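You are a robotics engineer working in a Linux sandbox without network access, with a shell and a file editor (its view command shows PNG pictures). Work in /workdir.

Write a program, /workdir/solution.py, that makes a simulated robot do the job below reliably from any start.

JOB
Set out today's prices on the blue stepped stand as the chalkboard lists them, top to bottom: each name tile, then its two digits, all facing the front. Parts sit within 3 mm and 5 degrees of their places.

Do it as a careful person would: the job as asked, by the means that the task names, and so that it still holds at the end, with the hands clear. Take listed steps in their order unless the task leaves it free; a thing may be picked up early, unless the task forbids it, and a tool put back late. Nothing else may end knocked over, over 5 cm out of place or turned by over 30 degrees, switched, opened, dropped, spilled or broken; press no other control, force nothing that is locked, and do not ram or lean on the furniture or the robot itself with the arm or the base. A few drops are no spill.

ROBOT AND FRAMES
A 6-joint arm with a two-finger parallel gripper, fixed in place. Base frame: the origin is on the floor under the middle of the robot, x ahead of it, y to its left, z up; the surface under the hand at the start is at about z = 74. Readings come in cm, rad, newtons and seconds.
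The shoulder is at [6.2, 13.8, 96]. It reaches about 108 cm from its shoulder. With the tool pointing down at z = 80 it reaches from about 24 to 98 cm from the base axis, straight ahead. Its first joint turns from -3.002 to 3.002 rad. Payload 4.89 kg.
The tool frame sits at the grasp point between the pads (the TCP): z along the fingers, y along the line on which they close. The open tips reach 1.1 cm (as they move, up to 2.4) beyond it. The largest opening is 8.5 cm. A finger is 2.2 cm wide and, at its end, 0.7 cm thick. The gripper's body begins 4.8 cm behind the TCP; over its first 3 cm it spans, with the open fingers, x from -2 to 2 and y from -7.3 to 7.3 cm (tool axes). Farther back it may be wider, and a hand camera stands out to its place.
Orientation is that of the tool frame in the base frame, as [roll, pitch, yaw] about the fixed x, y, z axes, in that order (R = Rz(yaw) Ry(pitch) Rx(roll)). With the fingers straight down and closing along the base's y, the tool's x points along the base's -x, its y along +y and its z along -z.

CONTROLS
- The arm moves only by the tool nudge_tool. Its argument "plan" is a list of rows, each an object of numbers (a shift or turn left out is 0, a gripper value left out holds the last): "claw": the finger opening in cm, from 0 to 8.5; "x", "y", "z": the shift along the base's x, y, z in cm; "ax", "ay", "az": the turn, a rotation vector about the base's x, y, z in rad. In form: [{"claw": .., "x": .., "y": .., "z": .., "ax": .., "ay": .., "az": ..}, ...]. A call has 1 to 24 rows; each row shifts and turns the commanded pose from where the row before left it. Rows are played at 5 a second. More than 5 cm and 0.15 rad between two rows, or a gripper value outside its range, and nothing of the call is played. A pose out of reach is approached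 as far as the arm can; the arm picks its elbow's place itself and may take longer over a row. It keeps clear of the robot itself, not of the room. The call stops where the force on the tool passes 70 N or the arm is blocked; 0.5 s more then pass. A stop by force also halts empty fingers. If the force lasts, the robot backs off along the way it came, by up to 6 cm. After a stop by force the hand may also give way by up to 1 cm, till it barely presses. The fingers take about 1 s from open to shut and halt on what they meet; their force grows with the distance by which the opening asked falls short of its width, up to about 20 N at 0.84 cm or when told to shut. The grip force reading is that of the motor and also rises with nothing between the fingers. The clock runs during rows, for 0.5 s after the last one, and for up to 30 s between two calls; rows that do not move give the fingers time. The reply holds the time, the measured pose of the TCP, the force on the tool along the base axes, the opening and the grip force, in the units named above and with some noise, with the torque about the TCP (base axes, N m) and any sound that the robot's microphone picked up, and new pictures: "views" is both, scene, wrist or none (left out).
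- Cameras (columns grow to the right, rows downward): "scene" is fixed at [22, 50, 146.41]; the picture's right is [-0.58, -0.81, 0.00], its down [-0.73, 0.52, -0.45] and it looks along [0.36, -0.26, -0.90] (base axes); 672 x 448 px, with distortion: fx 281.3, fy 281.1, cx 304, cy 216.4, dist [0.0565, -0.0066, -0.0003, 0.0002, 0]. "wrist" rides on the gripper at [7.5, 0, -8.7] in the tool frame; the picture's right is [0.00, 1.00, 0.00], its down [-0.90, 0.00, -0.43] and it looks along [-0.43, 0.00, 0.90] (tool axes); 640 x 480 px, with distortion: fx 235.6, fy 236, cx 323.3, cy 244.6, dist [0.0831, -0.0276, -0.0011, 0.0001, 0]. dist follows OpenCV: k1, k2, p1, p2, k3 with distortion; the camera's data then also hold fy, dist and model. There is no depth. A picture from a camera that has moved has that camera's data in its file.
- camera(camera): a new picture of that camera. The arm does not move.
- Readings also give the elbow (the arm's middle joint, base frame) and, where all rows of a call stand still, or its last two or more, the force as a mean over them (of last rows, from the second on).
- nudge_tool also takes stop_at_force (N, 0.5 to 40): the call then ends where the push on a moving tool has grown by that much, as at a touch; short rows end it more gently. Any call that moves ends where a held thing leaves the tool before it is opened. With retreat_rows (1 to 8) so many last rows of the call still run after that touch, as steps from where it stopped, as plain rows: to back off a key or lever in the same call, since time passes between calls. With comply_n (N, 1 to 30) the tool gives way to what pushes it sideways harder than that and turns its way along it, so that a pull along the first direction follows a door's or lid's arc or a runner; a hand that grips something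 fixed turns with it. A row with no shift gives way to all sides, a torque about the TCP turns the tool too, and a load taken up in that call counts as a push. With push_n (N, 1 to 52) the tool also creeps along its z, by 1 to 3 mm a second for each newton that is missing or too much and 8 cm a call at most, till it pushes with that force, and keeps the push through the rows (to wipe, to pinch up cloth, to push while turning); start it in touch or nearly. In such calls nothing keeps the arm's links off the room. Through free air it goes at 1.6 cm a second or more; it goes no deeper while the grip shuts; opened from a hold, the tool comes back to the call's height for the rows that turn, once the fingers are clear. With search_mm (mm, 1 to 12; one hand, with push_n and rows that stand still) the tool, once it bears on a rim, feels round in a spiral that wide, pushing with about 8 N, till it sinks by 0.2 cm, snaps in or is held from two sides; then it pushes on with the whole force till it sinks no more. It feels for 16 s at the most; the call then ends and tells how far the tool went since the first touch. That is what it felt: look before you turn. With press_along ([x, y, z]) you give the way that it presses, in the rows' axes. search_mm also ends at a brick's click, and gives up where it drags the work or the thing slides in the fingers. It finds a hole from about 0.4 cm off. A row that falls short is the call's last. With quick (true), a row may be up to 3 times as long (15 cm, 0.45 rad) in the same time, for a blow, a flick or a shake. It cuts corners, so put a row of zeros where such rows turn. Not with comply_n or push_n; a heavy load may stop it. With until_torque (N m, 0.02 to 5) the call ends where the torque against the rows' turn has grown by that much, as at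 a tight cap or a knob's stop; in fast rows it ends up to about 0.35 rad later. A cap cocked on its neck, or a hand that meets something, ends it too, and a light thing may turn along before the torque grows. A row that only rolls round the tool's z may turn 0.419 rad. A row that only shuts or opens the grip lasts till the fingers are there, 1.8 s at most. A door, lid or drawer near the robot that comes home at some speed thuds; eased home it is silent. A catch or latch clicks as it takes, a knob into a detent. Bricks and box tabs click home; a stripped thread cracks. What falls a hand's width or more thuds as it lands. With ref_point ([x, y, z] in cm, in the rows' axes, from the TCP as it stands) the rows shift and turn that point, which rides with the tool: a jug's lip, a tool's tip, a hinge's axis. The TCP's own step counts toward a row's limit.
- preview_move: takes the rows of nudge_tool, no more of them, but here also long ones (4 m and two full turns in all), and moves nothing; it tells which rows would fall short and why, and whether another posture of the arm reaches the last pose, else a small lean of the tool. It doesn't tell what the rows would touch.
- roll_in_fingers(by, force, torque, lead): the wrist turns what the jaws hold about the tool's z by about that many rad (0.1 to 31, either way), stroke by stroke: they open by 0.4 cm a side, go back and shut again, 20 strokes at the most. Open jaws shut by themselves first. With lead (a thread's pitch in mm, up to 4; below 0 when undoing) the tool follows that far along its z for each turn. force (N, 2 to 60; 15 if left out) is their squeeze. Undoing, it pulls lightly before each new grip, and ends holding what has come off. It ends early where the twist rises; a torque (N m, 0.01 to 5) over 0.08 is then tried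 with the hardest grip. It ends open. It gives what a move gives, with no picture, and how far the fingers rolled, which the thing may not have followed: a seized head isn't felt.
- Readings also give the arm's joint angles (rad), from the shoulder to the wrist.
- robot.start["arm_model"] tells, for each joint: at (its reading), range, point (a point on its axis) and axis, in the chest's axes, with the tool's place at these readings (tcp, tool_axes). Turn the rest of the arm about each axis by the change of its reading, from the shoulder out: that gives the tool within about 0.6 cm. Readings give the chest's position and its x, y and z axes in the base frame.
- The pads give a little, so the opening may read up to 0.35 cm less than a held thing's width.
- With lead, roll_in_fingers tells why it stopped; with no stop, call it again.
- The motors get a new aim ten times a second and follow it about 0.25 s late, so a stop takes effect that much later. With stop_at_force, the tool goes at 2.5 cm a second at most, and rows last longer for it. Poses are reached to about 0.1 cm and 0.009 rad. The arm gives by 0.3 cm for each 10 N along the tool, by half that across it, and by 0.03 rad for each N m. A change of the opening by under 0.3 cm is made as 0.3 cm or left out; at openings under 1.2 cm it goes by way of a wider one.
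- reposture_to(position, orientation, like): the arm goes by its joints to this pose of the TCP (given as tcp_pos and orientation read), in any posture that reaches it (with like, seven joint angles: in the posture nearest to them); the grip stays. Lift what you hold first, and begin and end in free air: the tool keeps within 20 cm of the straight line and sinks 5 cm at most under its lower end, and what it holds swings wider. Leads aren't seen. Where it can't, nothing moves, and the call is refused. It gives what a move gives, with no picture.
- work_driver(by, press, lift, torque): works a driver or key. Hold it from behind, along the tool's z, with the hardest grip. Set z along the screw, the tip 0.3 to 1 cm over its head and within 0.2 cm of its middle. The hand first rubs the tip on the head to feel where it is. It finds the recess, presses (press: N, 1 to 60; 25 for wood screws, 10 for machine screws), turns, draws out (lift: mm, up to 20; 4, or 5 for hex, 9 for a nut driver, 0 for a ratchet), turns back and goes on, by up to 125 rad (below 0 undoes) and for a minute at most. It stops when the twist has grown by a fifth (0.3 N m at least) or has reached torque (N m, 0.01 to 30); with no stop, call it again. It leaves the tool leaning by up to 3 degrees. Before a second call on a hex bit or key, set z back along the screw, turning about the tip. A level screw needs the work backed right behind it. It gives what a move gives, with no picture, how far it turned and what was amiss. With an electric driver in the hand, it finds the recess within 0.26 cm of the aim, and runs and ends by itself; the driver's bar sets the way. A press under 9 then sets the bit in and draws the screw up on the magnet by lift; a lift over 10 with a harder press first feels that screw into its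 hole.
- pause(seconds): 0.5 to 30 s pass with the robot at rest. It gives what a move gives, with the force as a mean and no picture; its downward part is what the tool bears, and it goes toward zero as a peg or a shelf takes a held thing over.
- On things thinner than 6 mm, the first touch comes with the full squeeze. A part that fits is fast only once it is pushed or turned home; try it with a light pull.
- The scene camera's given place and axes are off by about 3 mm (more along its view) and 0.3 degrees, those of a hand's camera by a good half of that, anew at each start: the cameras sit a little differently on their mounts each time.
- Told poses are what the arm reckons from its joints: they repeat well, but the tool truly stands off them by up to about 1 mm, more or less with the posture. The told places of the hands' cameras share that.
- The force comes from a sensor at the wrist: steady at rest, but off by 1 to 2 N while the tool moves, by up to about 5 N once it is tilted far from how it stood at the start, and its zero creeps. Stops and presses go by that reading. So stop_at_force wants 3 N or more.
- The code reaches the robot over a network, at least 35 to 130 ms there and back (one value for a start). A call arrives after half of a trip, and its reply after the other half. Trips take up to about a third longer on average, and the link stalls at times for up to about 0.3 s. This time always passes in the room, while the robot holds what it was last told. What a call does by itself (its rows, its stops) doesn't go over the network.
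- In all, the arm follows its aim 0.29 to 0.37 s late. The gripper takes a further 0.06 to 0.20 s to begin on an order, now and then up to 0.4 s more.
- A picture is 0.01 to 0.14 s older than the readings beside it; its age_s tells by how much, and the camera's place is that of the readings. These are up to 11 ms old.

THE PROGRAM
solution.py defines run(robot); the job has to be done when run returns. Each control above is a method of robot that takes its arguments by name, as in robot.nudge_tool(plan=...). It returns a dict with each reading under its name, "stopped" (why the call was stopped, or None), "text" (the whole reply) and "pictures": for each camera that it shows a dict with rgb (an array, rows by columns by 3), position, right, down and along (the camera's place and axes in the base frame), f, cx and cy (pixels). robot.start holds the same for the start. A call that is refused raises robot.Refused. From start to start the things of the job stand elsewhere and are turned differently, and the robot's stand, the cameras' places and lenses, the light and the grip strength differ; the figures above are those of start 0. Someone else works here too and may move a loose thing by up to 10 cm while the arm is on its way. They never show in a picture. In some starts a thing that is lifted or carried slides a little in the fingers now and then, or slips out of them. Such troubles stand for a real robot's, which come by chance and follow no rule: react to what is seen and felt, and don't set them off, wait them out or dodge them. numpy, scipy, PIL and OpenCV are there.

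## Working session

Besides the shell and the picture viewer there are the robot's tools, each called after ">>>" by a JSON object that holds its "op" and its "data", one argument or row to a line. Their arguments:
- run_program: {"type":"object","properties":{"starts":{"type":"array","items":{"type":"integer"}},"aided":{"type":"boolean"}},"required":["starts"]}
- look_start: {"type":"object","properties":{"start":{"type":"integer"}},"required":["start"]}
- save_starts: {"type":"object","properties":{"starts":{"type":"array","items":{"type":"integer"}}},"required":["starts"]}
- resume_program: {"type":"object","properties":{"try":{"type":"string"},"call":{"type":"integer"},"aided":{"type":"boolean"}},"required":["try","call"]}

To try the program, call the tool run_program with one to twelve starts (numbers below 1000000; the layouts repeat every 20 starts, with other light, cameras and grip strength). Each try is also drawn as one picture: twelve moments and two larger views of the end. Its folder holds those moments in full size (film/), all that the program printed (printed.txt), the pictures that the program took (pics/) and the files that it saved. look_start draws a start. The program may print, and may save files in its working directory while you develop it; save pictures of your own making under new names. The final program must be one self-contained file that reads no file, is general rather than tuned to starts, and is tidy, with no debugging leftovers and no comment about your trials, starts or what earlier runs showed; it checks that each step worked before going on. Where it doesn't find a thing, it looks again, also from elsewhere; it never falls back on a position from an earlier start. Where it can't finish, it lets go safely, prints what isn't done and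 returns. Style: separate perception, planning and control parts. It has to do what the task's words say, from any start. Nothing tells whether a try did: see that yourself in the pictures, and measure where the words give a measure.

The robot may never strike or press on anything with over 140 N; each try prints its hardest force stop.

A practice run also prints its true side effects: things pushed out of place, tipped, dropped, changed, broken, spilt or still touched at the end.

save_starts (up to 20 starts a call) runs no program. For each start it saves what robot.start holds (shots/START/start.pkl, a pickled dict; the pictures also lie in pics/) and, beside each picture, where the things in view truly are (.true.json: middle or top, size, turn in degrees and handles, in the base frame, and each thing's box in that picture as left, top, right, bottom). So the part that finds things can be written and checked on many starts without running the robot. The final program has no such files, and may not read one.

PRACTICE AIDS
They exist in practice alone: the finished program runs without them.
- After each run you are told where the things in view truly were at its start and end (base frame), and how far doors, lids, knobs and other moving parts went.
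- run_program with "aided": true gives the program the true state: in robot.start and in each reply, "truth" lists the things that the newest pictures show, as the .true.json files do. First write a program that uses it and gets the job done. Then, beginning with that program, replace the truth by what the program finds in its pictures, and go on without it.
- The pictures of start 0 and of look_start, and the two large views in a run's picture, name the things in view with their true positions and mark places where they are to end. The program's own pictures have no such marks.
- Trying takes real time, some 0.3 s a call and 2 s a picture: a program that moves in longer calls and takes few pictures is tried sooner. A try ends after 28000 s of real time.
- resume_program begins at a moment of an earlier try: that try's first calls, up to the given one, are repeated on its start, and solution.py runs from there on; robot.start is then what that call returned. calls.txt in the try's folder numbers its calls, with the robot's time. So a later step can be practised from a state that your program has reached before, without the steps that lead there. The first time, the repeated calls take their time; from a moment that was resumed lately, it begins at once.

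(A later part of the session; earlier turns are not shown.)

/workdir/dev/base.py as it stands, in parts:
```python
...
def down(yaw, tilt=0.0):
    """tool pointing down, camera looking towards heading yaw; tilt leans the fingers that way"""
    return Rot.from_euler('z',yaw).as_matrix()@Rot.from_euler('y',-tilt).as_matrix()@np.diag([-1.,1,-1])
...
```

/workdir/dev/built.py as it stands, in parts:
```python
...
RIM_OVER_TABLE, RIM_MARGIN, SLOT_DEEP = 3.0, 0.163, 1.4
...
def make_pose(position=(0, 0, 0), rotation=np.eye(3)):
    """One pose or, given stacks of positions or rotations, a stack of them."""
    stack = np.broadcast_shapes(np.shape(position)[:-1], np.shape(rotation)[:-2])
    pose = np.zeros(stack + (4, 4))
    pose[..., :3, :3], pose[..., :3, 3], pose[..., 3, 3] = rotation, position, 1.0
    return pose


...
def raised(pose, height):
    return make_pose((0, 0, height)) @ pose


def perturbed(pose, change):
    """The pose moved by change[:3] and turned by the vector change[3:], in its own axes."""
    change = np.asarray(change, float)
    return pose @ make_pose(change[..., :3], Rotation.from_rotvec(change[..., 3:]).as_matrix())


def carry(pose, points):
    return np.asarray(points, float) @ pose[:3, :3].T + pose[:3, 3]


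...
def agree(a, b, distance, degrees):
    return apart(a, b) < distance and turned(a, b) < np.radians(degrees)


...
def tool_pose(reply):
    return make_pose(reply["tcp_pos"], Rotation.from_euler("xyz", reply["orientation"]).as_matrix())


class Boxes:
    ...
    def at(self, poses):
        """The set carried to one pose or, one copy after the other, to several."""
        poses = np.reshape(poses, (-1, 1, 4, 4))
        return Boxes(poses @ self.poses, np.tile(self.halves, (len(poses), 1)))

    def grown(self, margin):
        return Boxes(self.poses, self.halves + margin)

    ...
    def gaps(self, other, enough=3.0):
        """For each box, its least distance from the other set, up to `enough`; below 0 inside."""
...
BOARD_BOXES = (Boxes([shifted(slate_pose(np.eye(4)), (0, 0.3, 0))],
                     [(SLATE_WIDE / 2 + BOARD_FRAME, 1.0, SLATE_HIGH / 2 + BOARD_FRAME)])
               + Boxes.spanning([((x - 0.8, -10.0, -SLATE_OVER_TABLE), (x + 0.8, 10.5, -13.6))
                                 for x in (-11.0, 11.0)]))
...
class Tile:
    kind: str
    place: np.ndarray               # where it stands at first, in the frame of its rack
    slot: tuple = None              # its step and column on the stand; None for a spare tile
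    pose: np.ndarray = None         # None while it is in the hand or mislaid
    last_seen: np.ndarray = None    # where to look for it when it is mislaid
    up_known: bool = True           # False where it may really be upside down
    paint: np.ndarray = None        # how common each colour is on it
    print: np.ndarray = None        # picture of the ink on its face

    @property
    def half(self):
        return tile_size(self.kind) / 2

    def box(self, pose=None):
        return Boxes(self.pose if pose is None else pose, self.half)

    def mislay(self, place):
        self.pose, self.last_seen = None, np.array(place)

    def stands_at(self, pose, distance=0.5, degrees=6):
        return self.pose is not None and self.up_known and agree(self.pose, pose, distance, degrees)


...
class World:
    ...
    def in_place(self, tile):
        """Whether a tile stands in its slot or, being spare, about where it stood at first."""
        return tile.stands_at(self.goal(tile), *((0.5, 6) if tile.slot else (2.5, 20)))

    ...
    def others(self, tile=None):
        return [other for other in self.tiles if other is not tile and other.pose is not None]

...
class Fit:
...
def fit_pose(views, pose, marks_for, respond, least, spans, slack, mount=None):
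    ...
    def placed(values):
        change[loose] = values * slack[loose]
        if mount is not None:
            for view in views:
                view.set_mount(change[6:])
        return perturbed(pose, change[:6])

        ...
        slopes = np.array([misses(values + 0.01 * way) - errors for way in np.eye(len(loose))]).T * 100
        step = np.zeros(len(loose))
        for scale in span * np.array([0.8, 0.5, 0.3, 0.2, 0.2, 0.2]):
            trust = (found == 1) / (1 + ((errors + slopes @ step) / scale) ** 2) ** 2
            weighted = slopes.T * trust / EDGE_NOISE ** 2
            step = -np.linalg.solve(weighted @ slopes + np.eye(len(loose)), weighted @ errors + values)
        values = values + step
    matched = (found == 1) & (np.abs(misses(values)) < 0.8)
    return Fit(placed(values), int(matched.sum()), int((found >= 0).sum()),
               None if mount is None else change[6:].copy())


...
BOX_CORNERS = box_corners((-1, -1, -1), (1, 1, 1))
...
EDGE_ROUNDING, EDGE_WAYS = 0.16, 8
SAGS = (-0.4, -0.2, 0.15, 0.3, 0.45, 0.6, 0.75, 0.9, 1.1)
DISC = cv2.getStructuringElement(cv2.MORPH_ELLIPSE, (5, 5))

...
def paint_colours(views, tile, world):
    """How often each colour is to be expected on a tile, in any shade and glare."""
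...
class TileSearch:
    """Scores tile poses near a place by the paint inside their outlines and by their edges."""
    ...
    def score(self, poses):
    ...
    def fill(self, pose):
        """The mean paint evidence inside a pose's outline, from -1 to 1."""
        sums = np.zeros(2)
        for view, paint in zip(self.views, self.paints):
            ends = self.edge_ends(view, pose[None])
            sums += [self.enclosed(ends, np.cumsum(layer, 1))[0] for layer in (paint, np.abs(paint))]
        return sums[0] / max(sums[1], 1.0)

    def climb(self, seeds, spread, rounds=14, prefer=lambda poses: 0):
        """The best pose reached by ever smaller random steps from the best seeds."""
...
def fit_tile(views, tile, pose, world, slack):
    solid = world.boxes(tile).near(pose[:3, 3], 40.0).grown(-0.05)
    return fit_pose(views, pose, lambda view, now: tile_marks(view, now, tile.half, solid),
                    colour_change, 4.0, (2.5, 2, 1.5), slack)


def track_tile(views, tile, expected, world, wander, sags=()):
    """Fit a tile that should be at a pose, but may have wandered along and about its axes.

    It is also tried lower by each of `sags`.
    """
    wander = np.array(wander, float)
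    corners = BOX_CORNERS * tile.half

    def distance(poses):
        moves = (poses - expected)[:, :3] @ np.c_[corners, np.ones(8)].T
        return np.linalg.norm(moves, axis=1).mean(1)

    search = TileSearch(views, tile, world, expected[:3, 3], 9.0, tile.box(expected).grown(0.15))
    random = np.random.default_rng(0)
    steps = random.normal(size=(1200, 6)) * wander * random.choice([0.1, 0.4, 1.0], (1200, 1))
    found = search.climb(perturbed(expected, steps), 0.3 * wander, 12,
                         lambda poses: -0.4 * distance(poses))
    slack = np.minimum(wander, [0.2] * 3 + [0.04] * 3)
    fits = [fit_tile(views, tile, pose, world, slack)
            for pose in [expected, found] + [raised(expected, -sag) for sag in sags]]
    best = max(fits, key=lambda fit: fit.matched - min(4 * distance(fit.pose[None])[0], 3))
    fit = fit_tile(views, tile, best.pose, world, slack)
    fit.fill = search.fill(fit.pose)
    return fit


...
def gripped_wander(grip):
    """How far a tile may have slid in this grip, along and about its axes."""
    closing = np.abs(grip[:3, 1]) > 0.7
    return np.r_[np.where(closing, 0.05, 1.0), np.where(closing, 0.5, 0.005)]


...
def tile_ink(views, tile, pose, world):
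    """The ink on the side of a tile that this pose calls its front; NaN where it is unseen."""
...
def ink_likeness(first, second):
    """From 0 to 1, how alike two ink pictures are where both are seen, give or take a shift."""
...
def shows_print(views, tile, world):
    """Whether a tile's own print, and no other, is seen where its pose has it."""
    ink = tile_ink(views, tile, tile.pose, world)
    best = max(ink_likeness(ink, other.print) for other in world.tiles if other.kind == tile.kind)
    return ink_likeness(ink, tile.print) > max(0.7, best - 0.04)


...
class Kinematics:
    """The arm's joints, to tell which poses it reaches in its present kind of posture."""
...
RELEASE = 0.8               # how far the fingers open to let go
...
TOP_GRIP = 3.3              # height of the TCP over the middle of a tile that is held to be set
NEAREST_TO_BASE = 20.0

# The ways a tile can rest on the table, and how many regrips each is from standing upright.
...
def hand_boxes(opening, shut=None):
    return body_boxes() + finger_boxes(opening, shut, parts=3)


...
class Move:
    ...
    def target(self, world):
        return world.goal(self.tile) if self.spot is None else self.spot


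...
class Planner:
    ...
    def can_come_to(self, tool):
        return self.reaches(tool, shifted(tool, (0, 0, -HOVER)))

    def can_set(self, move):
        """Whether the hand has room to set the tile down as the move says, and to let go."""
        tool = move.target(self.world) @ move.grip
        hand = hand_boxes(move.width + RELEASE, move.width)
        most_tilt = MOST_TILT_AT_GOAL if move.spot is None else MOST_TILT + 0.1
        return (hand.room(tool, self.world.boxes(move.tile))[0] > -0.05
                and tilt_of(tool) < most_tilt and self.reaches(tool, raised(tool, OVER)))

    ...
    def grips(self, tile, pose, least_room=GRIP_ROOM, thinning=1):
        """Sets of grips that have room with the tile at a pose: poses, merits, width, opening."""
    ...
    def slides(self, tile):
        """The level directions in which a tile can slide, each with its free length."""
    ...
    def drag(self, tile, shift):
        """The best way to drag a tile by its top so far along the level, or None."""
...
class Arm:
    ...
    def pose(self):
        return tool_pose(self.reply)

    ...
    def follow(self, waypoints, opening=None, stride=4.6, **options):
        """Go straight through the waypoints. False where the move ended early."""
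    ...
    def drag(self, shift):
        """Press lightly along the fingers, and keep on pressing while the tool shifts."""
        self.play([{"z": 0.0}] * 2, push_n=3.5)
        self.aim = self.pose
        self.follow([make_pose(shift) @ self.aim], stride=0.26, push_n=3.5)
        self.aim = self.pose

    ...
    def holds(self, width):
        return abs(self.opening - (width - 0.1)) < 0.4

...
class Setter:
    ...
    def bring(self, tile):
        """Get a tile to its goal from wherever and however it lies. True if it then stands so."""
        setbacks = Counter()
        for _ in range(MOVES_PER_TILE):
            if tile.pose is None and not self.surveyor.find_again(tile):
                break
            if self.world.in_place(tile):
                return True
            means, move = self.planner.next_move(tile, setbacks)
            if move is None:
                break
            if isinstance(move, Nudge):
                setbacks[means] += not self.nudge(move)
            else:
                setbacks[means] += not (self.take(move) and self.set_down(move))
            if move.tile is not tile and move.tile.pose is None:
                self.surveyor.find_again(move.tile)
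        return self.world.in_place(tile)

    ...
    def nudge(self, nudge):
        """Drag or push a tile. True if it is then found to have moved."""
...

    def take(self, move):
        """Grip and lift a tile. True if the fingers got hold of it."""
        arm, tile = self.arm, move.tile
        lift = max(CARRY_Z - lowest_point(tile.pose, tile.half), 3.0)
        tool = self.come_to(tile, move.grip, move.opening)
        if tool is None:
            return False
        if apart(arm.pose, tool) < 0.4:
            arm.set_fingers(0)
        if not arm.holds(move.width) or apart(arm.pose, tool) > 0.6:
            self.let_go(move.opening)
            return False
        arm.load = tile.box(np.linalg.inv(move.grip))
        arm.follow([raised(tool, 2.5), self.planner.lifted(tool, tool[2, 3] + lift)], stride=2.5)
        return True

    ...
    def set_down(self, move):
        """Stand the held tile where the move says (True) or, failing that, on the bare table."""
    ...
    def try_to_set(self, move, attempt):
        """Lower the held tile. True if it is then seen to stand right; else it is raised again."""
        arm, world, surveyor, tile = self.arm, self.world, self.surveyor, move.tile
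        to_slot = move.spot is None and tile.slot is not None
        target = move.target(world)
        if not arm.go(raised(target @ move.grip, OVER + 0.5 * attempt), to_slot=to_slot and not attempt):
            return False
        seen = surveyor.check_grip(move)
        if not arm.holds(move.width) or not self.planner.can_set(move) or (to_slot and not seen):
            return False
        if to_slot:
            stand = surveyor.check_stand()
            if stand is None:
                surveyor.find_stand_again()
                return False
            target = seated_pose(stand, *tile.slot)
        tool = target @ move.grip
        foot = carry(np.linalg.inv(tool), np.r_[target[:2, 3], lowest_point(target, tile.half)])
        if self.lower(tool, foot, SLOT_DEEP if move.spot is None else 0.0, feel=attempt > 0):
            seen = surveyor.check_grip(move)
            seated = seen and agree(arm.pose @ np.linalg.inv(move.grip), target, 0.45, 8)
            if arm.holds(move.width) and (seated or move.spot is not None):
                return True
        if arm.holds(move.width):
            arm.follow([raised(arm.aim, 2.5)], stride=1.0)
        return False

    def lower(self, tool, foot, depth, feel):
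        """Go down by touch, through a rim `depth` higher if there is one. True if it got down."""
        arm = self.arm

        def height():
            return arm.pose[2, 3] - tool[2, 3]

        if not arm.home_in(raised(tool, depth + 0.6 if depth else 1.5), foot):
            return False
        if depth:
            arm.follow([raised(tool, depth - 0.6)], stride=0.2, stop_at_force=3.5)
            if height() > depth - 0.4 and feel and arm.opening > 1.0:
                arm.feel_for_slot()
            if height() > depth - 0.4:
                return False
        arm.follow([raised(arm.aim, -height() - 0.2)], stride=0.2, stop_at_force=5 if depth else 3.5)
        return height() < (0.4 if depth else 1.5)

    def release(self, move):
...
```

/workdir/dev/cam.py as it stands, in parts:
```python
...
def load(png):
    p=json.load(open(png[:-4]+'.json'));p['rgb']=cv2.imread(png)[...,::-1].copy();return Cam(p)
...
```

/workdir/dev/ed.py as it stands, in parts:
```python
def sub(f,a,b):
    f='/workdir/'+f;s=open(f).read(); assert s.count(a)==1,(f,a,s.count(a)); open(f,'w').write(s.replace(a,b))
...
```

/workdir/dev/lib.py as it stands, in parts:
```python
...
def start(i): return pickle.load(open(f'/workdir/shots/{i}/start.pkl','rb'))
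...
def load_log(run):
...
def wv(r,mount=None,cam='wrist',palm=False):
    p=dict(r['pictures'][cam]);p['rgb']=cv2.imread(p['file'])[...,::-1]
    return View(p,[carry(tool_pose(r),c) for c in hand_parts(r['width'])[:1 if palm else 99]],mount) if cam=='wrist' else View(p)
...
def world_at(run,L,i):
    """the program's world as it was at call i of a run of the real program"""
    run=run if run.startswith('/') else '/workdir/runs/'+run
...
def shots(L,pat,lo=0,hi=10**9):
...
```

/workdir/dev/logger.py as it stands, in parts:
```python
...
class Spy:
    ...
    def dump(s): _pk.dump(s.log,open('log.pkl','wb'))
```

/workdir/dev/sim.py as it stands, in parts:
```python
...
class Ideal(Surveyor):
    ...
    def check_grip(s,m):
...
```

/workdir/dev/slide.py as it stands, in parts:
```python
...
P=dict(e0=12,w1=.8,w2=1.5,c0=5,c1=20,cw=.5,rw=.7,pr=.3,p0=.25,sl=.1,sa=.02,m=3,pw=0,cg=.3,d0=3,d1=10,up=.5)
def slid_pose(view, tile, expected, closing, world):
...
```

```bash
cd /workdir/dev; python - <<'E'
from ed import *
sub('20_views','''    pose: np.ndarray
    matched: int            # marks that lie on an edge
    seen: int               # marks in sight
    mount: np.ndarray = None
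    fill: float = 1.0       # how well the paint inside the outline agrees, from -1 to 1

''','''    pose: np.ndarray
    marks: np.ndarray       # the marks that lie on an edge
    seen: int               # how many marks are in sight
    mount: np.ndarray = None
    fill: float = 1.0       # how well the paint inside the outline agrees, from -1 to 1

    @property
    def matched(self):
        return len(self.marks)

''')
sub('20_views','Fit(placed(values), int(matched.sum()), int((found >= 0).sum()),','Fit(placed(values), np.concatenate(sets)[matched], int((found >= 0).sum()),')
E
cat ed.py | head -20
cat > t45.py <<'E'
# all candidate fits, saved for trying out ways to choose among them
from slide import *
from multiprocessing import Pool
P.update(cw=.5,d0=5,d1=20,c0=5,c1=20,cg=.3,p0=0,up=0)
D=pickle.load(open('gripset.pkl','rb'))
def cands(v,t,e,w,g):
    wander=gripped_wander(g);slack=np.minimum(wander,[.2]*3+[.04]*3)
    corners=BOX_CORNERS*t.half
    dist=lambda poses:np.linalg.norm((poses-e)[:,:3]@np.c_[corners,np.ones(8)].T,axis=1).mean(1)
    search=TileSearch([v],t,w,e[:3,3],9.,t.box(e).grown(.15));random=np.random.default_rng(0)
    steps=random.normal(size=(1200,6))*wander*random.choice([.1,.4,1.],(1200,1))
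    found=search.climb(perturbed(e,steps),.3*wander,12,lambda p:-.4*dist(p))
    one=slid_pose(v,t,e,1,w)[0]
    out=[]
    for p in [e,found,one]+[raised(e,-s) for s in SAGS]:
        f=fit_tile([v],t,p,w,slack);f=fit_tile([v],t,f.pose,w,slack)
        out.append((f.pose,np.abs(f.marks[:,1]).sum(0),f.seen,dist(f.pose[None])[0],search.score(f.pose[None])[0]))
    return out
def job(run):
    L=load_log(run);out=[];rnd=np.random.default_rng(1)
    w0,s0=world_at(run,L,shots(L,'confirm|take')[0])
    G=[wv(L[i],s0['mount']) for i in shots(L,'read_rack')]
    paints=[paint_colours(G[:3] if t.kind=='name' else G[-3:],t,w0) for t in w0.tiles]
    for _,i,seated,true,kind in [d for d in D if d[0]==run and d[3] is not None]:
        if (run,i) in(('013_start11',226),('013_start7',191),('013_start7',289),('013_start7',316),('013_start8',232)): continue
        w,s=world_at(run,L,i);t=w.tiles[s['cur']];v=wv(L[i],s['mount'],palm=True);tool=tool_pose(L[i])
        for q,p in zip(w.tiles,paints): q.paint=p
        if abs(s['grip'][0,3])>.8: continue
        side=np.sign(s['grip'][0,0]);G0=lambda z:make_pose((0,0,3.3+z),np.diag([side,-side,-1.]))
        T=tool@np.linalg.inv(G0(true));g=G0(true if seated else 0)
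        c=np.array([rnd.normal(0,.15),0,rnd.uniform(-.2,.9),0,rnd.normal(0,.06),0])
        for mode,e in enumerate([tool@np.linalg.inv(g)]+([] if seated else [perturbed(T,c)])):
            out.append(dict(run=run,i=i,kind=kind,mode='seat' if seated else ('plain','slid')[mode],T=T,C=cands(v,t,e,w,g)))
    return out
if __name__=='__main__':
    pickle.dump(sum(Pool(2).map(job,sorted({d[0] for d in D})),[]),open('cands.pkl','wb'))
E
time OMP_NUM_THREADS=1 python t45.py
```

```text
def sub(f,a,b):
    f='/workdir/'+f;s=open(f).read(); assert s.count(a)==1,(f,a,s.count(a)); open(f,'w').write(s.replace(a,b))
def cut(f,a,b,new):
    f='/workdir/'+f;s=open(f).read();i=s.index(a);j=s.index(b,i) if b else len(s);open(f,'w').write(s[:i]+new+s[j:])Traceback (most recent call last):
  File "<stdin>", line 2, in <module>
  File "/workdir/dev/ed.py", line 2, in sub
    f='/workdir/'+f;s=open(f).read(); assert s.count(a)==1,(f,a,s.count(a)); open(f,'w').write(s.replace(a,b))
                      ~~~~^^^
FileNotFoundError: [Errno 2] No such file or directory: '/workdir/20_views'
multiprocessing.pool.RemoteTraceback: 
"""
Traceback (most recent call last):
  File "/workdir/dev/t45.py", line 33, in job
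    out.append(dict(run=run,i=i,kind=kind,mode='seat' if seated else ('plain','slid')[mode],T=T,C=cands(v,t,e,w,g)))
                                                                                                  ~~~~~^^^^^^^^^^^
  File "/workdir/dev/t45.py", line 17, in cands
    out.append((f.pose,np.abs(f.marks[:,1]).sum(0),f.seen,dist(f.pose[None])[0],search.score(f.pose[None])[0]))
                              ^^^^^^^
AttributeError: 'Fit' object has no attribute 'marks'
"""

The above exception was the direct cause of the following exception:

Traceback (most recent call last):
  File "/workdir/dev/t45.py", line 36, in <module>
    pickle.dump(sum(Pool(2).map(job,sorted({d[0] for d in D})),[]),open('cands.pkl','wb'))
                    ~~~~~~~~~~~^^^^^^^^^^^^^^^^^^^^^^^^^^^^^^^
AttributeError: 'Fit' object has no attribute 'marks'

real	0m4.347s
user	0m6.498s
sys	0m0.703s
```

```bash
cd /workdir/dev; cat > ed.py <<'E'
def _p(f): return '/workdir/'+f if '.' in f else f'/workdir/src/{f}.py'
def sub(f,a,b):
    f=_p(f);s=open(f).read(); assert s.count(a)==1,(f,a,s.count(a)); open(f,'w').write(s.replace(a,b))
def cut(f,a,b,new):
    f=_p(f);s=open(f).read();i=s.index(a);j=s.index(b,i) if b else len(s);open(f,'w').write(s[:i]+new+s[j:])
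E
python - <<'E'
from ed import *
sub('20_views','''    pose: np.ndarray
    matched: int            # marks that lie on an edge
    seen: int               # marks in sight
    mount: np.ndarray = None
    fill: float = 1.0       # how well the paint inside the outline agrees, from -1 to 1

''','''    pose: np.ndarray
    marks: np.ndarray       # the marks that lie on an edge
    seen: int               # how many marks are in sight
    mount: np.ndarray = None
    fill: float = 1.0       # how well the paint inside the outline agrees, from -1 to 1

    @property
    def matched(self):
        return len(self.marks)

''')
sub('20_views','Fit(placed(values), int(matched.sum()), int((found >= 0).sum()),','Fit(placed(values), np.concatenate(sets)[matched], int((found >= 0).sum()),')
E
grep -n "Fit(" ../src/*.py sim.py; time OMP_NUM_THREADS=1 python t45.py
cat > t46.py <<'E'
from lib import *
D=pickle.load(open('cands.pkl','rb'))
def ev(name,idx,f,v=0):
    o={}
    for d in D:
        C=[d['C'][k] for k in idx];b=max(C,key=lambda c:f(c,d));e=np.linalg.inv(d['T'])@b[0]
        foot=carry(e,(0,0,-2.8));bad=abs(e[2,3])>.3 or abs(foot[0])>.28
        o.setdefault((d['mode'],d['kind']),[]).append(bad)
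        if bad and v: print('  ',d['run'],d['i'],d['mode'],d['kind'],(e[2,3]*10).round(1),(foot[0]*10).round(1),b[1])
    print(f'{name:34}',' '.join(f'{m}/{k[0]} {sum(x)}/{len(x)}' for (m,k),x in sorted(o.items())))
if __name__=='__main__':
  ALL=range(12);NO1=[0,1]+list(range(3,12))
  ev('expected',[0],lambda c,d:0)
  ev('old',[0,1],lambda c,d:c[1].sum()-min(4*c[3],3))
  ev('now',NO1,lambda c,d:c[1].sum()-min(4*c[3],3))
  ev('1d',[2],lambda c,d:0)
  for nm,idx in(('all',ALL),('no1d',NO1),('e+1d',[0,2]),('e+f+1d',[0,1,2])):
    for wy,pr in((3,6),(4,8),(6,12)):
      ev(f'{nm} wy{wy} pr{pr}',idx,lambda c,d:c[1]@(.5 if d['kind']=='name' else 1,wy,1)-min(pr*3*c[3],pr))
  ev('score',ALL,lambda c,d:c[4]-.4*c[3])
E
python t46.py
```

```text
../src/20_views.py:244:    return Fit(placed(values), np.concatenate(sets)[matched], int((found >= 0).sum()),
expected                           plain/d 6/142 plain/n 2/81 seat/d 0/143 seat/n 0/85 slid/d 113/142 slid/n 52/81
old                                plain/d 1/142 plain/n 0/81 seat/d 4/143 seat/n 9/85 slid/d 11/142 slid/n 6/81
now                                plain/d 1/142 plain/n 4/81 seat/d 6/143 seat/n 34/85 slid/d 7/142 slid/n 6/81
1d                                 plain/d 5/142 plain/n 2/81 seat/d 33/143 seat/n 21/85 slid/d 18/142 slid/n 3/81
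all wy3 pr6                        plain/d 0/142 plain/n 0/81 seat/d 0/143 seat/n 4/85 slid/d 6/142 slid/n 1/81
all wy4 pr8                        plain/d 0/142 plain/n 0/81 seat/d 0/143 seat/n 4/85 slid/d 8/142 slid/n 1/81
all wy6 pr12                       plain/d 0/142 plain/n 0/81 seat/d 0/143 seat/n 2/85 slid/d 11/142 slid/n 1/81
no1d wy3 pr6                       plain/d 1/142 plain/n 0/81 seat/d 1/143 seat/n 4/85 slid/d 12/142 slid/n 2/81
no1d wy4 pr8                       plain/d 1/142 plain/n 0/81 seat/d 1/143 seat/n 4/85 slid/d 12/142 slid/n 2/81
no1d wy6 pr12                      plain/d 1/142 plain/n 0/81 seat/d 1/143 seat/n 2/85 slid/d 14/142 slid/n 2/81
e+1d wy3 pr6                       plain/d 0/142 plain/n 0/81 seat/d 1/143 seat/n 0/85 slid/d 17/142 slid/n 3/81
e+1d wy4 pr8                       plain/d 0/142 plain/n 0/81 seat/d 1/143 seat/n 0/85 slid/d 17/142 slid/n 3/81
e+1d wy6 pr12                      plain/d 0/142 plain/n 0/81 seat/d 0/143 seat/n 0/85 slid/d 20/142 slid/n 3/81
e+f+1d wy3 pr6                     plain/d 0/142 plain/n 0/81 seat/d 1/143 seat/n 4/85 slid/d 8/142 slid/n 2/81
e+f+1d wy4 pr8                     plain/d 0/142 plain/n 0/81 seat/d 1/143 seat/n 4/85 slid/d 10/142 slid/n 2/81
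e+f+1d wy6 pr12                    plain/d 0/142 plain/n 0/81 seat/d 0/143 seat/n 2/85 slid/d 13/142 slid/n 2/81
score                              plain/d 5/142 plain/n 4/81 seat/d 61/143 seat/n 12/85 slid/d 7/142 slid/n 5/81
real	4m49.521s
user	8m9.496s
sys	0m25.236s
```

```bash
cd /workdir/dev; cat > t47.py <<'E'
from t46 import *
NO1=[0,1]+list(range(3,12))
for wx,wy,pr,cap,ws in((.5,3,18,6,0),(.5,3,9,4,0),(.3,2,6,3,0),(1,3,10,5,0),(.5,3,9,4,.5),(.5,3,9,4,1.5),(.5,3,9,6,3),(.5,2,9,4,1)):
    ev(f'{wx} {wy} {pr} {cap} {ws}',NO1,lambda c,d:c[1]@(wx if d['kind']=='name' else 1,wy,1)-min(pr*c[3],cap)+ws*c[4])
ev('same',NO1,lambda c,d:c[1]@(1,3,1)-min(9*c[3],4)+1*c[4])
ev('same',NO1,lambda c,d:c[1]@(1,4,1)-min(9*c[3],5)+1.5*c[4])
E
python t47.py
cat > t48.py <<'E'
from lib import *
runs=sorted(os.path.basename(r) for r in glob.glob('/workdir/runs/*') if os.path.exists(r+'/world.pkl') and os.path.basename(r)[:3] in('009','010','011','013'))
for run in runs:
    L=load_log(run);S=shots(L,'inspect')[:2]
    if not S: continue
    w,s=world_at(run,L,S[0]);V=[wv(L[i],s['mount']) for i in S]
    o=[(ink_likeness(tile_ink(V,t,t.pose,w),t.print),t) for t in w.others() if t.slot and w.in_place(t)]
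    print(run,' '.join(f'{t.kind[0]}{l:.2f}' for l,t in sorted(o,key=lambda x:x[0])[:5]))
E
python t48.py
```

```text
0.5 3 18 6 0                       plain/d 1/142 plain/n 0/81 seat/d 1/143 seat/n 4/85 slid/d 12/142 slid/n 2/81
0.5 3 9 4 0                        plain/d 1/142 plain/n 0/81 seat/d 1/143 seat/n 4/85 slid/d 10/142 slid/n 2/81
0.3 2 6 3 0                        plain/d 1/142 plain/n 0/81 seat/d 3/143 seat/n 4/85 slid/d 8/142 slid/n 2/81
1 3 10 5 0                         plain/d 1/142 plain/n 0/81 seat/d 1/143 seat/n 5/85 slid/d 11/142 slid/n 3/81
0.5 3 9 4 0.5                      plain/d 1/142 plain/n 0/81 seat/d 2/143 seat/n 5/85 slid/d 9/142 slid/n 2/81
0.5 3 9 4 1.5                      plain/d 1/142 plain/n 0/81 seat/d 3/143 seat/n 5/85 slid/d 8/142 slid/n 2/81
0.5 3 9 6 3                        plain/d 2/142 plain/n 1/81 seat/d 8/143 seat/n 6/85 slid/d 8/142 slid/n 2/81
0.5 2 9 4 1                        plain/d 1/142 plain/n 0/81 seat/d 2/143 seat/n 4/85 slid/d 7/142 slid/n 2/81
same                               plain/d 1/142 plain/n 0/81 seat/d 2/143 seat/n 8/85 slid/d 9/142 slid/n 2/81
same                               plain/d 2/142 plain/n 0/81 seat/d 3/143 seat/n 7/85 slid/d 9/142 slid/n 2/81
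009_start0 d0.84 d0.87 d0.90 d0.92 d0.92
010_start18 d0.93 d0.94 d0.94 n0.95 d0.95
010_start4 d0.91 d0.92 d0.93 n0.95 d0.95
010_start6 d0.93 d0.93 d0.94 d0.94 d0.94
011_start1 d0.90 d0.93 d0.94 d0.94 d0.94
011_start11 d0.91 d0.91 d0.93 d0.93 d0.93
011_start13 n0.91 d0.92 d0.93 d0.93 d0.93
011_start2 d0.92 d0.93 d0.94 d0.94 d0.94
011_start3 d0.91 d0.92 d0.94 d0.94 d0.94
011_start5 d0.93 d0.93 d0.93 d0.94 d0.94
013_start11 d0.90 d0.90 d0.93 d0.93 d0.93
013_start2 n0.69 n0.70 d0.92 d0.92 d0.93
013_start7 n0.87 d0.91 d0.93 d0.93 d0.93
013_start8 d0.91 d0.92 d0.93 d0.93 d0.94
```

```bash
cd /workdir/dev; python - <<'E'
from ed import *
sub('40_tiles','''    best = max(fits, key=lambda fit: fit.matched - min(4 * distance(fit.pose[None])[0], 3))
    fit = fit_tile(views, tile, best.pose, world, slack)
    fit.fill = search.fill(fit.pose)
    return fit
''','''    fits = [fit_tile(views, tile, fit.pose, world, slack) for fit in fits]
    poses = np.array([fit.pose for fit in fits])
    support = [np.abs(fit.marks[:, 1]).sum(0) @ EDGE_WORTH for fit in fits]
    fit = fits[np.argmax(support + search.score(poses) - np.minimum(9 * distance(poses), 4))]
    fit.fill = search.fill(fit.pose)
    return fit
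''')
sub('40_tiles','''SAGS = (-0.4, -0.2, 0.15, 0.3, 0.45, 0.6, 0.75, 0.9, 1.1)
''','''EDGE_WORTH = (1, 3, 1)      # along each axis: the short edges tell best where a tile ends
SAGS = (-0.4, -0.2, 0.15, 0.3, 0.45, 0.6, 0.75, 0.9, 1.1)
''')
sub('50_reading','max(0.7, best - 0.04)','max(0.8, best - 0.04)')
sub('65_plan','''NEAREST_TO_BASE = 20.0
''','''MOST_SLIDE = 0.9            # a tile that has slid farther in the fingers is gripped anew
NEAREST_TO_BASE = 20.0
''')
sub('65_plan','''        tool = move.target(self.world) @ move.grip
        hand = hand_boxes(move.width + RELEASE, move.width)
''','''        if move.spot is None and abs(move.grip[2, 3] - TOP_GRIP) > MOST_SLIDE:
            return False
        tool = move.target(self.world) @ move.grip
        hand = hand_boxes(move.width + RELEASE, move.width)
''')
sub('90_job','''            if isinstance(move, Nudge):
                setbacks[means] += not self.nudge(move)
            else:
                setbacks[means] += not (self.take(move) and self.set_down(move))
''','''            if self.nudge(move) if isinstance(move, Nudge) else self.transfer(move):
                setbacks.clear()
            else:
                setbacks[means] += 1
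''')
sub('90_job','''    def take(self, move):
''','''    def transfer(self, move):
        return self.take(move) and self.set_down(move)

    def take(self, move):
''')
sub('90_job','''        """Lower the held tile. True if it is then seen to stand right; else it is raised again."""''',
'''        """Lower the held tile. True if it is then felt to stand right; else it is raised again."""''')
sub('90_job','''        if self.lower(tool, foot, SLOT_DEEP if move.spot is None else 0.0, feel=attempt > 0):
            seen = surveyor.check_grip(move)
            seated = seen and agree(arm.pose @ np.linalg.inv(move.grip), target, 0.45, 8)
            if arm.holds(move.width) and (seated or move.spot is not None):
                return True
        if arm.holds(move.width):
            arm.follow([raised(arm.aim, 2.5)], stride=1.0)
        return False
''','''        down = self.lower(tool, foot, SLOT_DEEP if move.spot is None else 0.0, feel=attempt > 0)
        if arm.holds(move.width) and not down:
            arm.follow([raised(arm.aim, 2.5)], stride=1.0)
        return arm.holds(move.width) and down
''')
sub('90_job','''        arm.follow([raised(arm.aim, -height() - 0.2)], stride=0.2, stop_at_force=5 if depth else 3.5)
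        return height() < (0.4 if depth else 1.5)
''','''        for beyond in (0.2, 0.2 + MOST_SLIDE):
            lowest = raised(arm.aim, -height() - beyond)
            if not arm.follow([lowest], stride=0.2, stop_at_force=5 if depth else 3.5):
                return height() < (0.35 if depth else 1.5)
        return False
''')
sub('90_job','''"""Go down by touch, through a rim `depth` higher if there is one. True if it got down."""''','''"""Go down by touch, through a rim `depth` higher if there is one. True on the floor."""''')
E
cat sim.py | head -150
```

```text
"""my own rough physics stand-in, for testing planner + control logic with ideal perception"""
import os,sys;os.chdir('/workdir');sys.path.insert(0,'/workdir/dev')
from t20 import *
import mujoco
def q(p): x=Rotation.from_matrix(p[:3,:3]).as_quat();return np.r_[x[3],x[:3]]
def S(v): return ' '.join(f'{x:.6f}' for x in np.ravel(v))
def geoms(B,extra=''): return ''.join(f'<geom type="box" pos="{S(p[:3,3]/100)}" quat="{S(q(p))}" size="{S(h/100)}" {extra}/>' for p,h in zip(B.poses,B.halves))
def stand_boxes():
    L=[];c=.16
    for s in range(5):
        y,z=s*4.4,s*2.2;w=.7+c
        L+=[((-6.3,y-2.2,-3),(18.7,y+2.2,z-1.4)),((-6.3,y-2.2,z-1.4),(18.7,y-w,z)),((-6.3,y+w,z-1.4),(18.7,y+2.2,z))]
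        L+=[((a,y-w,z-1.4),(b,y+w,z)) for a,b in((-6.3,-5-c),(5+c,6.4-c),(10+c,11-c),(14.6+c,18.7))]
    return Boxes.spanning(L)
class Sim:
    Refused=KeyError
    def __init__(s,i,w,rnd):
        s.w,s.rnd=w,rnd;st=start(i);s.aim=tool_pose(st);s.claw=8.5;s.t=0;s.slip=None;s.maxf=0;s.held=None;s.calls=0;s.log=[]
        mu=rnd.uniform(.4,.6)
        x=f'<mujoco><option timestep="0.003" integrator="implicitfast" cone="elliptic" impratio="5"/><default><geom friction="{mu} .005 .0001" solref="0.007 {rnd.uniform(.4,1)}" density="650"/></default><worldbody><geom type="plane" size="5 5 1" pos="0 0 .74"/>'
        x+=geoms(stand_boxes().at(w.stand),'rgba="0 .2 .8 1"')+geoms(BOARD_BOXES.at(w.board))
        for k,p in w.racks.items(): x+=geoms(RACK_BOXES.at(p),'rgba=".4 .25 .1 1"')
        for n,t in enumerate(w.tiles): x+=f'<body name="t{n}" pos="{S(t.pose[:3,3]/100)}" quat="{S(q(t.pose))}"><freejoint/><geom name="t{n}" type="box" size="{S(t.half/100)}"/></body>'
        hx='contype="2" conaffinity="1" group="1"'
        x+=f'<body name="m" mocap="true" pos="{S(s.aim[:3,3]/100)}" quat="{S(q(s.aim))}"/><body name="hand" gravcomp="1" pos="{S(s.aim[:3,3]/100)}" quat="{S(q(s.aim))}"><freejoint/><inertial pos="0 0 0" mass="2" diaginertia=".02 .02 .02"/>'+geoms(body_boxes().grown(-.3),hx)
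        for k,side in enumerate((-1,1)):
            x+=f'<body name="f{k}" gravcomp="1"><joint name="y{k}" type="slide" axis="0 {side} 0" range="0 .0425" damping="120" armature=".5"/><joint name="z{k}" type="slide" axis="0 0 1" damping="100" armature=".5"/>'
            x+=geoms(Boxes.spanning([((-1.1,0,-3.8),(1.1,side*.72,0))]),hx+f' name="pad{k}" priority="1" condim="4" friction=".9 .004 .0001"')
            x+=geoms(Boxes.spanning([((-1.8,side*.2,-6.4),(1.8,side*1.4,-4)),((-1.2,side*.2,-5.9),(1.2,side*3.1,-4.7))]),hx)+'</body>'
        x+='</body></worldbody><equality><weld body1="m" body2="hand" solref="0.025 1" solimp=".95 .95 .001"/><joint joint1="y0" joint2="y1" solref=".007 1"/></equality><actuator>'
        x+=''.join(f'<position joint="y{k}" kp="4800" forcerange="-20 20"/><position joint="z{k}" kp="20000"/>' for k in(0,1))+'</actuator></mujoco>'
        s.m=mujoco.MjModel.from_xml_string(x);s.d=mujoco.MjData(s.m)
        s.pads=[s.m.geom(f'pad{k}').id for k in(0,1)];s.hb=[s.m.body(n).id for n in('hand','f0','f1')]
        for k in(0,1): s.d.joint(f'y{k}').qpos=.0425;s.d.joint(f'z{k}').qpos=.011
        s.step(s.aim,.3);s.start={**st,**s.reply(None)}
    def body(s,n): b=s.d.body(n);return make_pose(b.xpos*100,b.xmat.reshape(3,3))
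    def true(s,t): return s.body(f't{s.w.tiles.index(t)}')
    @property
    def width(s): return 200*float(s.d.joint('y0').qpos[0])
    def force(s):
        mujoco.mj_rnePostConstraint(s.m,s.d);F=np.zeros(3);f=np.zeros(6)
        g=s.d.contact.geom;on=np.isin(s.m.geom_bodyid[g],s.hb)
        for n in np.flatnonzero(on.any(1)):
            mujoco.mj_contactForce(s.m,s.d,n,f);F+=(f[:3]@s.d.contact.frame[n].reshape(3,3))*(1 if on[n,1] else -1)
        return F
    def step(s,to,T,limit=None):
        a=s.aim;n=max(1,int(round(T/.012)));rv=Rotation.from_matrix(to[:3,:3]@a[:3,:3].T).as_rotvec()
        R=Rotation.from_rotvec(rv*(np.arange(1,n+1)/n)[:,None])*Rotation.from_matrix(a[:3,:3]);Q=np.roll(R.as_quat(),1,1)
        for k in range(n):
            p=a[:3,3]+(to[:3,3]-a[:3,3])*(k+1)/n;s.d.mocap_pos[0]=p/100;s.d.mocap_quat[0]=Q[k]
            wd=s.width;c=np.clip(s.claw-(.84 if s.claw==0 else 0),wd-1,wd+1);s.d.ctrl[:]=[c/200,tip_reach(max(wd,0))/100]*2
            mujoco.mj_step(s.m,s.d,4);s.t+=.012
            if getattr(s,'kick',0) and wd<1.1:
                n_=min(range(18),key=lambda j:np.linalg.norm(s.d.body(f't{j}').xpos*100-p+(0,0,5)));s.d.qvel[6*n_:6*n_+6]+=s.kick*s.rnd.normal(size=6)*[.04,.04,0,2,2,2];s.kick=0
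            if limit and k%2==0:
                F=np.linalg.norm(s.force()-s.F0);s.maxf=max(s.maxf,F)
                if F>limit and len(sys.argv)>1 and sys.argv[1]=='d': print('   contacts',sorted({tuple(s.m.geom(int(x)).name or s.m.body(int(s.m.geom_bodyid[x])).name for x in g) for g in s.d.contact.geom if np.isin(s.m.geom_bodyid[g],s.hb).any()}),s.force().round(1))
                if F>limit: s.aim=s.body('hand');return False
        s.aim=to;return True
    def reply(s,why):
        p=s.body('hand');return dict(tcp_pos=p[:3,3],orientation=Rotation.from_matrix(p[:3,:3]).as_euler('xyz'),width=s.width,stopped=why,wrist_force=s.force(),clock=s.t)
    def nudge_tool(s,plan,stop_at_force=None,push_n=None,**kw):
        s.calls+=1;why=None;s.F0=s.force()
        if kw.get('search_mm'): return s.reply(None)
        had=s.claw==0 and s.width>.8
        for r in plan:
            v=np.array([r.get(k,0) for k in('x','y','z','ax','ay','az')],float);assert np.linalg.norm(v[:3])<=5 and np.linalg.norm(v[3:])<=.15
            T=max(.2,np.linalg.norm(v[:3])/2.5 if stop_at_force else 0)
            if 'claw' in r:
                s.claw=r['claw'];had=False
                if not v.any(): T=1.
            if s.slip is not None and had and np.linalg.norm(v[:3])>0:
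                s.slip-=1
                if s.slip<0: s.slip=None;s.m.geom_friction[s.pads,:2]=(1e-3,1e-5);s.slipping=True;s.kick=s.rnd.choice([.3,1,2])
            if push_n:
                for _ in range(4):
                    z=s.aim[:3,2];f=-s.force()@z;s.step(make_pose(v[:3]/4+z*.05*(1.6 if f<.2 else .2*(push_n-f)))@s.aim,.05)
                continue
            if not s.step(make_pose(s.aim[:3,3]+v[:3],Rotation.from_rotvec(v[3:]).as_matrix()@s.aim[:3,:3]),T,stop_at_force or 70): why='force';break
            if had and s.width<.5: why='left';break
        s.step(s.aim,.3)
        if getattr(s,'slipping',0):
            s.step(s.aim,1.5);s.slipping=False;s.m.geom_friction[s.pads,:2]=(.9,.004);why='left'
        return s.reply(why)
class Ideal(Surveyor):
    def seen(s,t,k=1): return perturbed(s.arm.robot.true(t),s.arm.robot.rnd.normal(size=6)*k*np.repeat([.03,.006],3))
    def confirm(s,t,views):
        p=s.seen(t,.5)
        if agree(p,t.pose,.7,12): t.pose=settled(p,t.half);return True
        return False
    def check_grip(s,m):
        t=m.tile;p=s.seen(t,.3)
        if s.arm.holds(m.width): m.grip=np.linalg.inv(p)@s.arm.pose;s.arm.load=t.box(np.linalg.inv(m.grip));return True
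        return False
    def check_stand(s): return s.world.stand
    def find_again(s,t):
        R=s.arm.robot;s.arm.go(s.arm.planner.lifted(s.arm.aim,100),FULL_OPEN);R.step(R.aim,1.)
        t.pose=settled(s.seen(t),t.half);s.read_tile(t,[])
        for o in s.world.others(t):
            if not agree(o.pose,R.true(o),.3,5): o.pose=settled(s.seen(o),o.half);R.log.append('moved-other')
        R.log.append('found '+where(s.world,t));return True
    def read_tile(s,t,v):
        p=s.arm.robot.true(t);t.up_known=p[2,1]<.8
        t.pose=min((t.pose@h for h in HALF_TURNS),key=lambda a:turned(a,p))
Arm.look=lambda s:None
def where(w,t):
    p=t.pose;d={'stand':t.box().gaps(STAND_BOXES.at(w.stand))[0],**{k:t.box().gaps(RACK_BOXES.at(r))[0] for k,r in w.racks.items()}}
    k=min(d,key=d.get);k=k if d[k]<.3 else 'table';f=w.stand if k in('stand','table') else w.racks[k];l=np.linalg.inv(f)@p
    return f'{k} {l[:3,3].round(1).tolist()} up{p[2,:3].round(2).tolist()}'
def setup(seed,names=.6):
    rnd=np.random.default_rng(seed);w,P=world_of(seed%20)
    pick={'name':[1,5,0,4,3],'digit':list(np.array([3,8,0,9,7,6,5,1,10,4])+6)}
    if seed%2: pick={'name':list(rnd.permutation(6)[:5]),'digit':list(rnd.permutation(12)[:10]+6)}
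    order=[]
    for n in range(15):
        t=w.tiles[pick[SLOTS[n%3][0]].pop(0)];t.slot=(4-n//3,n%3);order.append(t)
    n=3*rnd.integers(5)+(0 if rnd.random()<names else rnd.integers(1,3))
    for t in order[:n]: t.pose=w.goal(t)
    R=Sim(seed%20,w,rnd);arm=Arm(R,P);sv=Ideal(arm,w);se=Setter(arm,P,sv,w)
    nm=P.next_move
    def logged(t,k):
        me,m=nm(t,k);R.log.append('X' if m is None else me.__name__[:3]+('' if not isinstance(m,Move) else f'{m.width:.1f}'+('D' if m.spot is None else ''))+('' if m.tile is order[n] else '*'));return me,m
    P.next_move=logged
    return R,w,P,arm,sv,se,order[n]
def trial(seed):
    R,w,P,arm,sv,se,t=setup(seed);t0=time.time()
    R.slip=int(R.rnd.choice([2,3,R.rnd.integers(4,26)],p=[.1,.2,.7]))
    before=[o for o in w.tiles if o.pose is not None and o.stands_at(w.goal(o))]
    try:
        se.bring(t)
        for o in before: se.bring(o)
    except Exception as e:
        import traceback;R.log.append('CRASH '+traceback.format_exc()[-300:])
    ok=agree(R.true(t),w.goal(t),.35,5);rest=all(agree(R.true(o),w.goal(o),.35 if o.slot else 4,5 if o.slot else 25) for o in before)
    return seed,t.kind,ok,rest,R.log,round(R.t),round(R.maxf),round(time.time()-t0)
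def debug(seed):
    f=Sim.nudge_tool
    def g(s,**k):
        r=f(s,**k);import inspect;print('/'.join(x.function for x in inspect.stack(0)[2:6][::-1]),len(k['plan']),r['stopped'],r['tcp_pos'].round(1),round(r['width'],2),r['wrist_force'].round(1),round(s.maxf));return r
    Sim.nudge_tool=g;r0=Planner.route
    def r1(s,*a):
        r=r0(s,*a)
        if r is None: print('NO ROUTE',ps(a[0]),ps(a[1]))
        return r
    Planner.route=r1;print(trial(seed))
if __name__=='__main__' and sys.argv[1]=='d': debug(int(sys.argv[2]))
elif __name__=='__main__':
    from multiprocessing import Pool
    a=sys.argv[1:];seeds=range(int(a[0]),int(a[1])) if len(a)==2 and a[0]!='s' else map(int,a[1:])
    res=list(Pool(2).imap(trial,seeds));pickle.dump(res,open('dev/simres.pkl','wb'))
```

```bash
cd /workdir; export OMP_NUM_THREADS=1; tail -8 dev/sim.py; python dev/sim.py s 399 579 300 | cut -c1-600; cat dev/draw.py | head -30
```

```text
if __name__=='__main__' and sys.argv[1]=='d': debug(int(sys.argv[2]))
elif __name__=='__main__':
    from multiprocessing import Pool
    a=sys.argv[1:];seeds=range(int(a[0]),int(a[1])) if len(a)==2 and a[0]!='s' else map(int,a[1:])
    res=list(Pool(2).imap(trial,seeds));pickle.dump(res,open('dev/simres.pkl','wb'))
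    for r in res:
        if not(r[2] and r[3]) or len(res)<12: print(r[0],r[1],r[2],r[3],' '.join(r[4])[:330],*r[5:])
    print(len(res),'drops',sum(any('found' in l for l in r[4]) for r in res),'ok',sum(r[2] and r[3] for r in res),'maxf>20',[r[0] for r in res if r[6]>20],'moves',np.bincount([sum(not l.startswith(('found','moved')) for l in r[4]) for r in res]))
399 name False True dir1.4D found name [-6.0, 9.6, 2.0] up[-0.0, -0.88, -0.48] X 13 2 6
579 name False True dir1.4D found name [-5.7, 9.5, 2.0] up[-0.01, -0.88, -0.48] X 13 2 8
300 name True True dir1.4D found stand [0.8, 10.0, 6.6] up[0.03, -0.77, 0.64] fre found stand [0.6, 9.8, 6.7] up[0.03, -0.75, 0.66] fre found stand [0.4, 9.8, 6.7] up[0.03, -0.77, 0.63] rig found stand [0.2, 9.8, 6.6] up[0.01, -0.78, 0.62] rig found stand [0.3, 9.7, 6.6] up[0.05, -0.73, 0.68] any found stand [0.2, 9.7, 6.6] up[-0.0, -0.82, 0.57] f 174 10 10
3 drops 3 ok 1 maxf>20 [] moves [0 0 2 0 0 0 0 0 0 0 0 1]
from sim import *
def picture(B,cols,target,heading,el,dist=38,size=400):
    g=turn('z',heading)@(np.cos(el),0,-np.sin(el));r=turn('z',heading)@(0,-1,0)
    v=View(dict(rgb=np.zeros((size,size,3)),position=target-dist*g,right=r,down=np.cross(g,r),along=g,f=size*1.1,cx=size/2,cy=size/2))
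    rays=v.rays(v.pixel_grid(1).reshape(-1,2));best=np.full(len(rays),np.inf);im=np.zeros((len(rays),3))
    for p,h,c in zip(B.poses,B.halves,cols):
        if np.linalg.norm(np.maximum(np.abs(carry(np.linalg.inv(p),target))-h,0))>30: continue
        d=Boxes(p,h).first_hit(v.eye,rays);m=d<best
        if m.any():
            best[m]=d[m];l=carry(np.linalg.inv(p),v.eye+rays[m]*d[m,None]);k=np.abs(np.abs(l)-h).argmin(1)
            n=p[:3,:3].T[k]*np.sign(l[np.arange(len(k)),k])[:,None];im[m]=np.array(c)*(.6+.4*(n@unit(np.array([-.3,.5,.8]))))[:,None]
    return im.reshape(size,size,3)
def scene(R,w,t,hand=True):
    parts=[(TABLE_BOXES,(190,160,110)),(stand_boxes().at(w.stand),(60,90,220)),(BOARD_BOXES.at(w.board),(60,60,60)),(RACK_BOXES.at(list(w.racks.values())),(130,80,50))]
    parts+=[(o.box(R.true(o)),(255,60,60) if o is t else (240,220,60) if o.kind=='digit' else (60,200,90)) for o in w.tiles]
    if hand: parts.append((hand_boxes(max(R.width,0)).at(R.body('hand')),(200,200,200)))
    return sum((b for b,c in parts),Boxes()),[c for b,c in parts for _ in b.poses]
if __name__=='__main__':
    ims=[]
    for a in sys.argv[1:]:
        seed,n=map(int,a.split(':'));R,w,P,arm,sv,se,t=setup(seed)
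        R.slip=int(R.rnd.choice([2,3,R.rnd.integers(4,26)],p=[.1,.2,.7]));f=sv.find_again;k=[0]
        def g(o):
            r=f(o);k[0]+=1
            if k[0]>=n: raise StopIteration
            return r
        sv.find_again=g
        try: se.bring(t)
        except StopIteration: pass
        pickle.dump((w,w.tiles.index(t)),open(f'/tmp/w{seed}.pkl','wb'))
```

```bash
cd /workdir; export OMP_NUM_THREADS=1; python dev/draw.py 399:1 579:1 300:1; cat > dev/t49.py <<'E'
from sim import *
for seed in(399,579):
    w,k=pickle.load(open(f'/tmp/w{seed}.pkl','rb'));t=w.tiles[k];P=Planner(Kinematics(start(seed%20)),w)
    print(ps(t.pose),'board gap',t.box().gaps(BOARD_BOXES.at(w.board),30),'slides',[(d.round(1).tolist(),int(f)) for d,f in P.slides(t)])
    for g,m,wd,o in P.grips(t,t.pose): print(wd,o,len(g),sum(P.can_come_to(t.pose@x) for x in g[:40]))
    cc=P.can_come_to;n=[0,0]
    def c2(x): r=cc(x);n[0]+=1;n[1]+=r;return r
    P.can_come_to=c2;print(P.drag(t,2*t.pose[:3,0]),n)
E
python dev/t49.py
```

```text
(44.93,85.38,75.99,-62.2) board gap [30.] slides [([-0.5, 0.9, 0.0], 17), ([0.5, -0.9, -0.0], 2), ([0.8, -0.5, -0.0], 17), ([1.0, -0.0, -0.0], 17), ([0.9, 0.5, 0.0], 17), ([0.5, 0.8, 0.0], 17), ([0.0, 1.0, 0.0], 17)]
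None [60, 0]
(44.94,85.10,76.03,-61.8) board gap [30.] slides [([-0.5, 0.9, 0.0], 17), ([0.5, -0.9, -0.0], 2), ([0.8, -0.5, -0.0], 17), ([1.0, -0.0, -0.0], 17), ([0.9, 0.5, 0.0], 17), ([0.5, 0.8, 0.0], 17), ([0.0, 1.0, 0.0], 17)]
5.6 6.199999999999999 6 0
None [60, 0]
```

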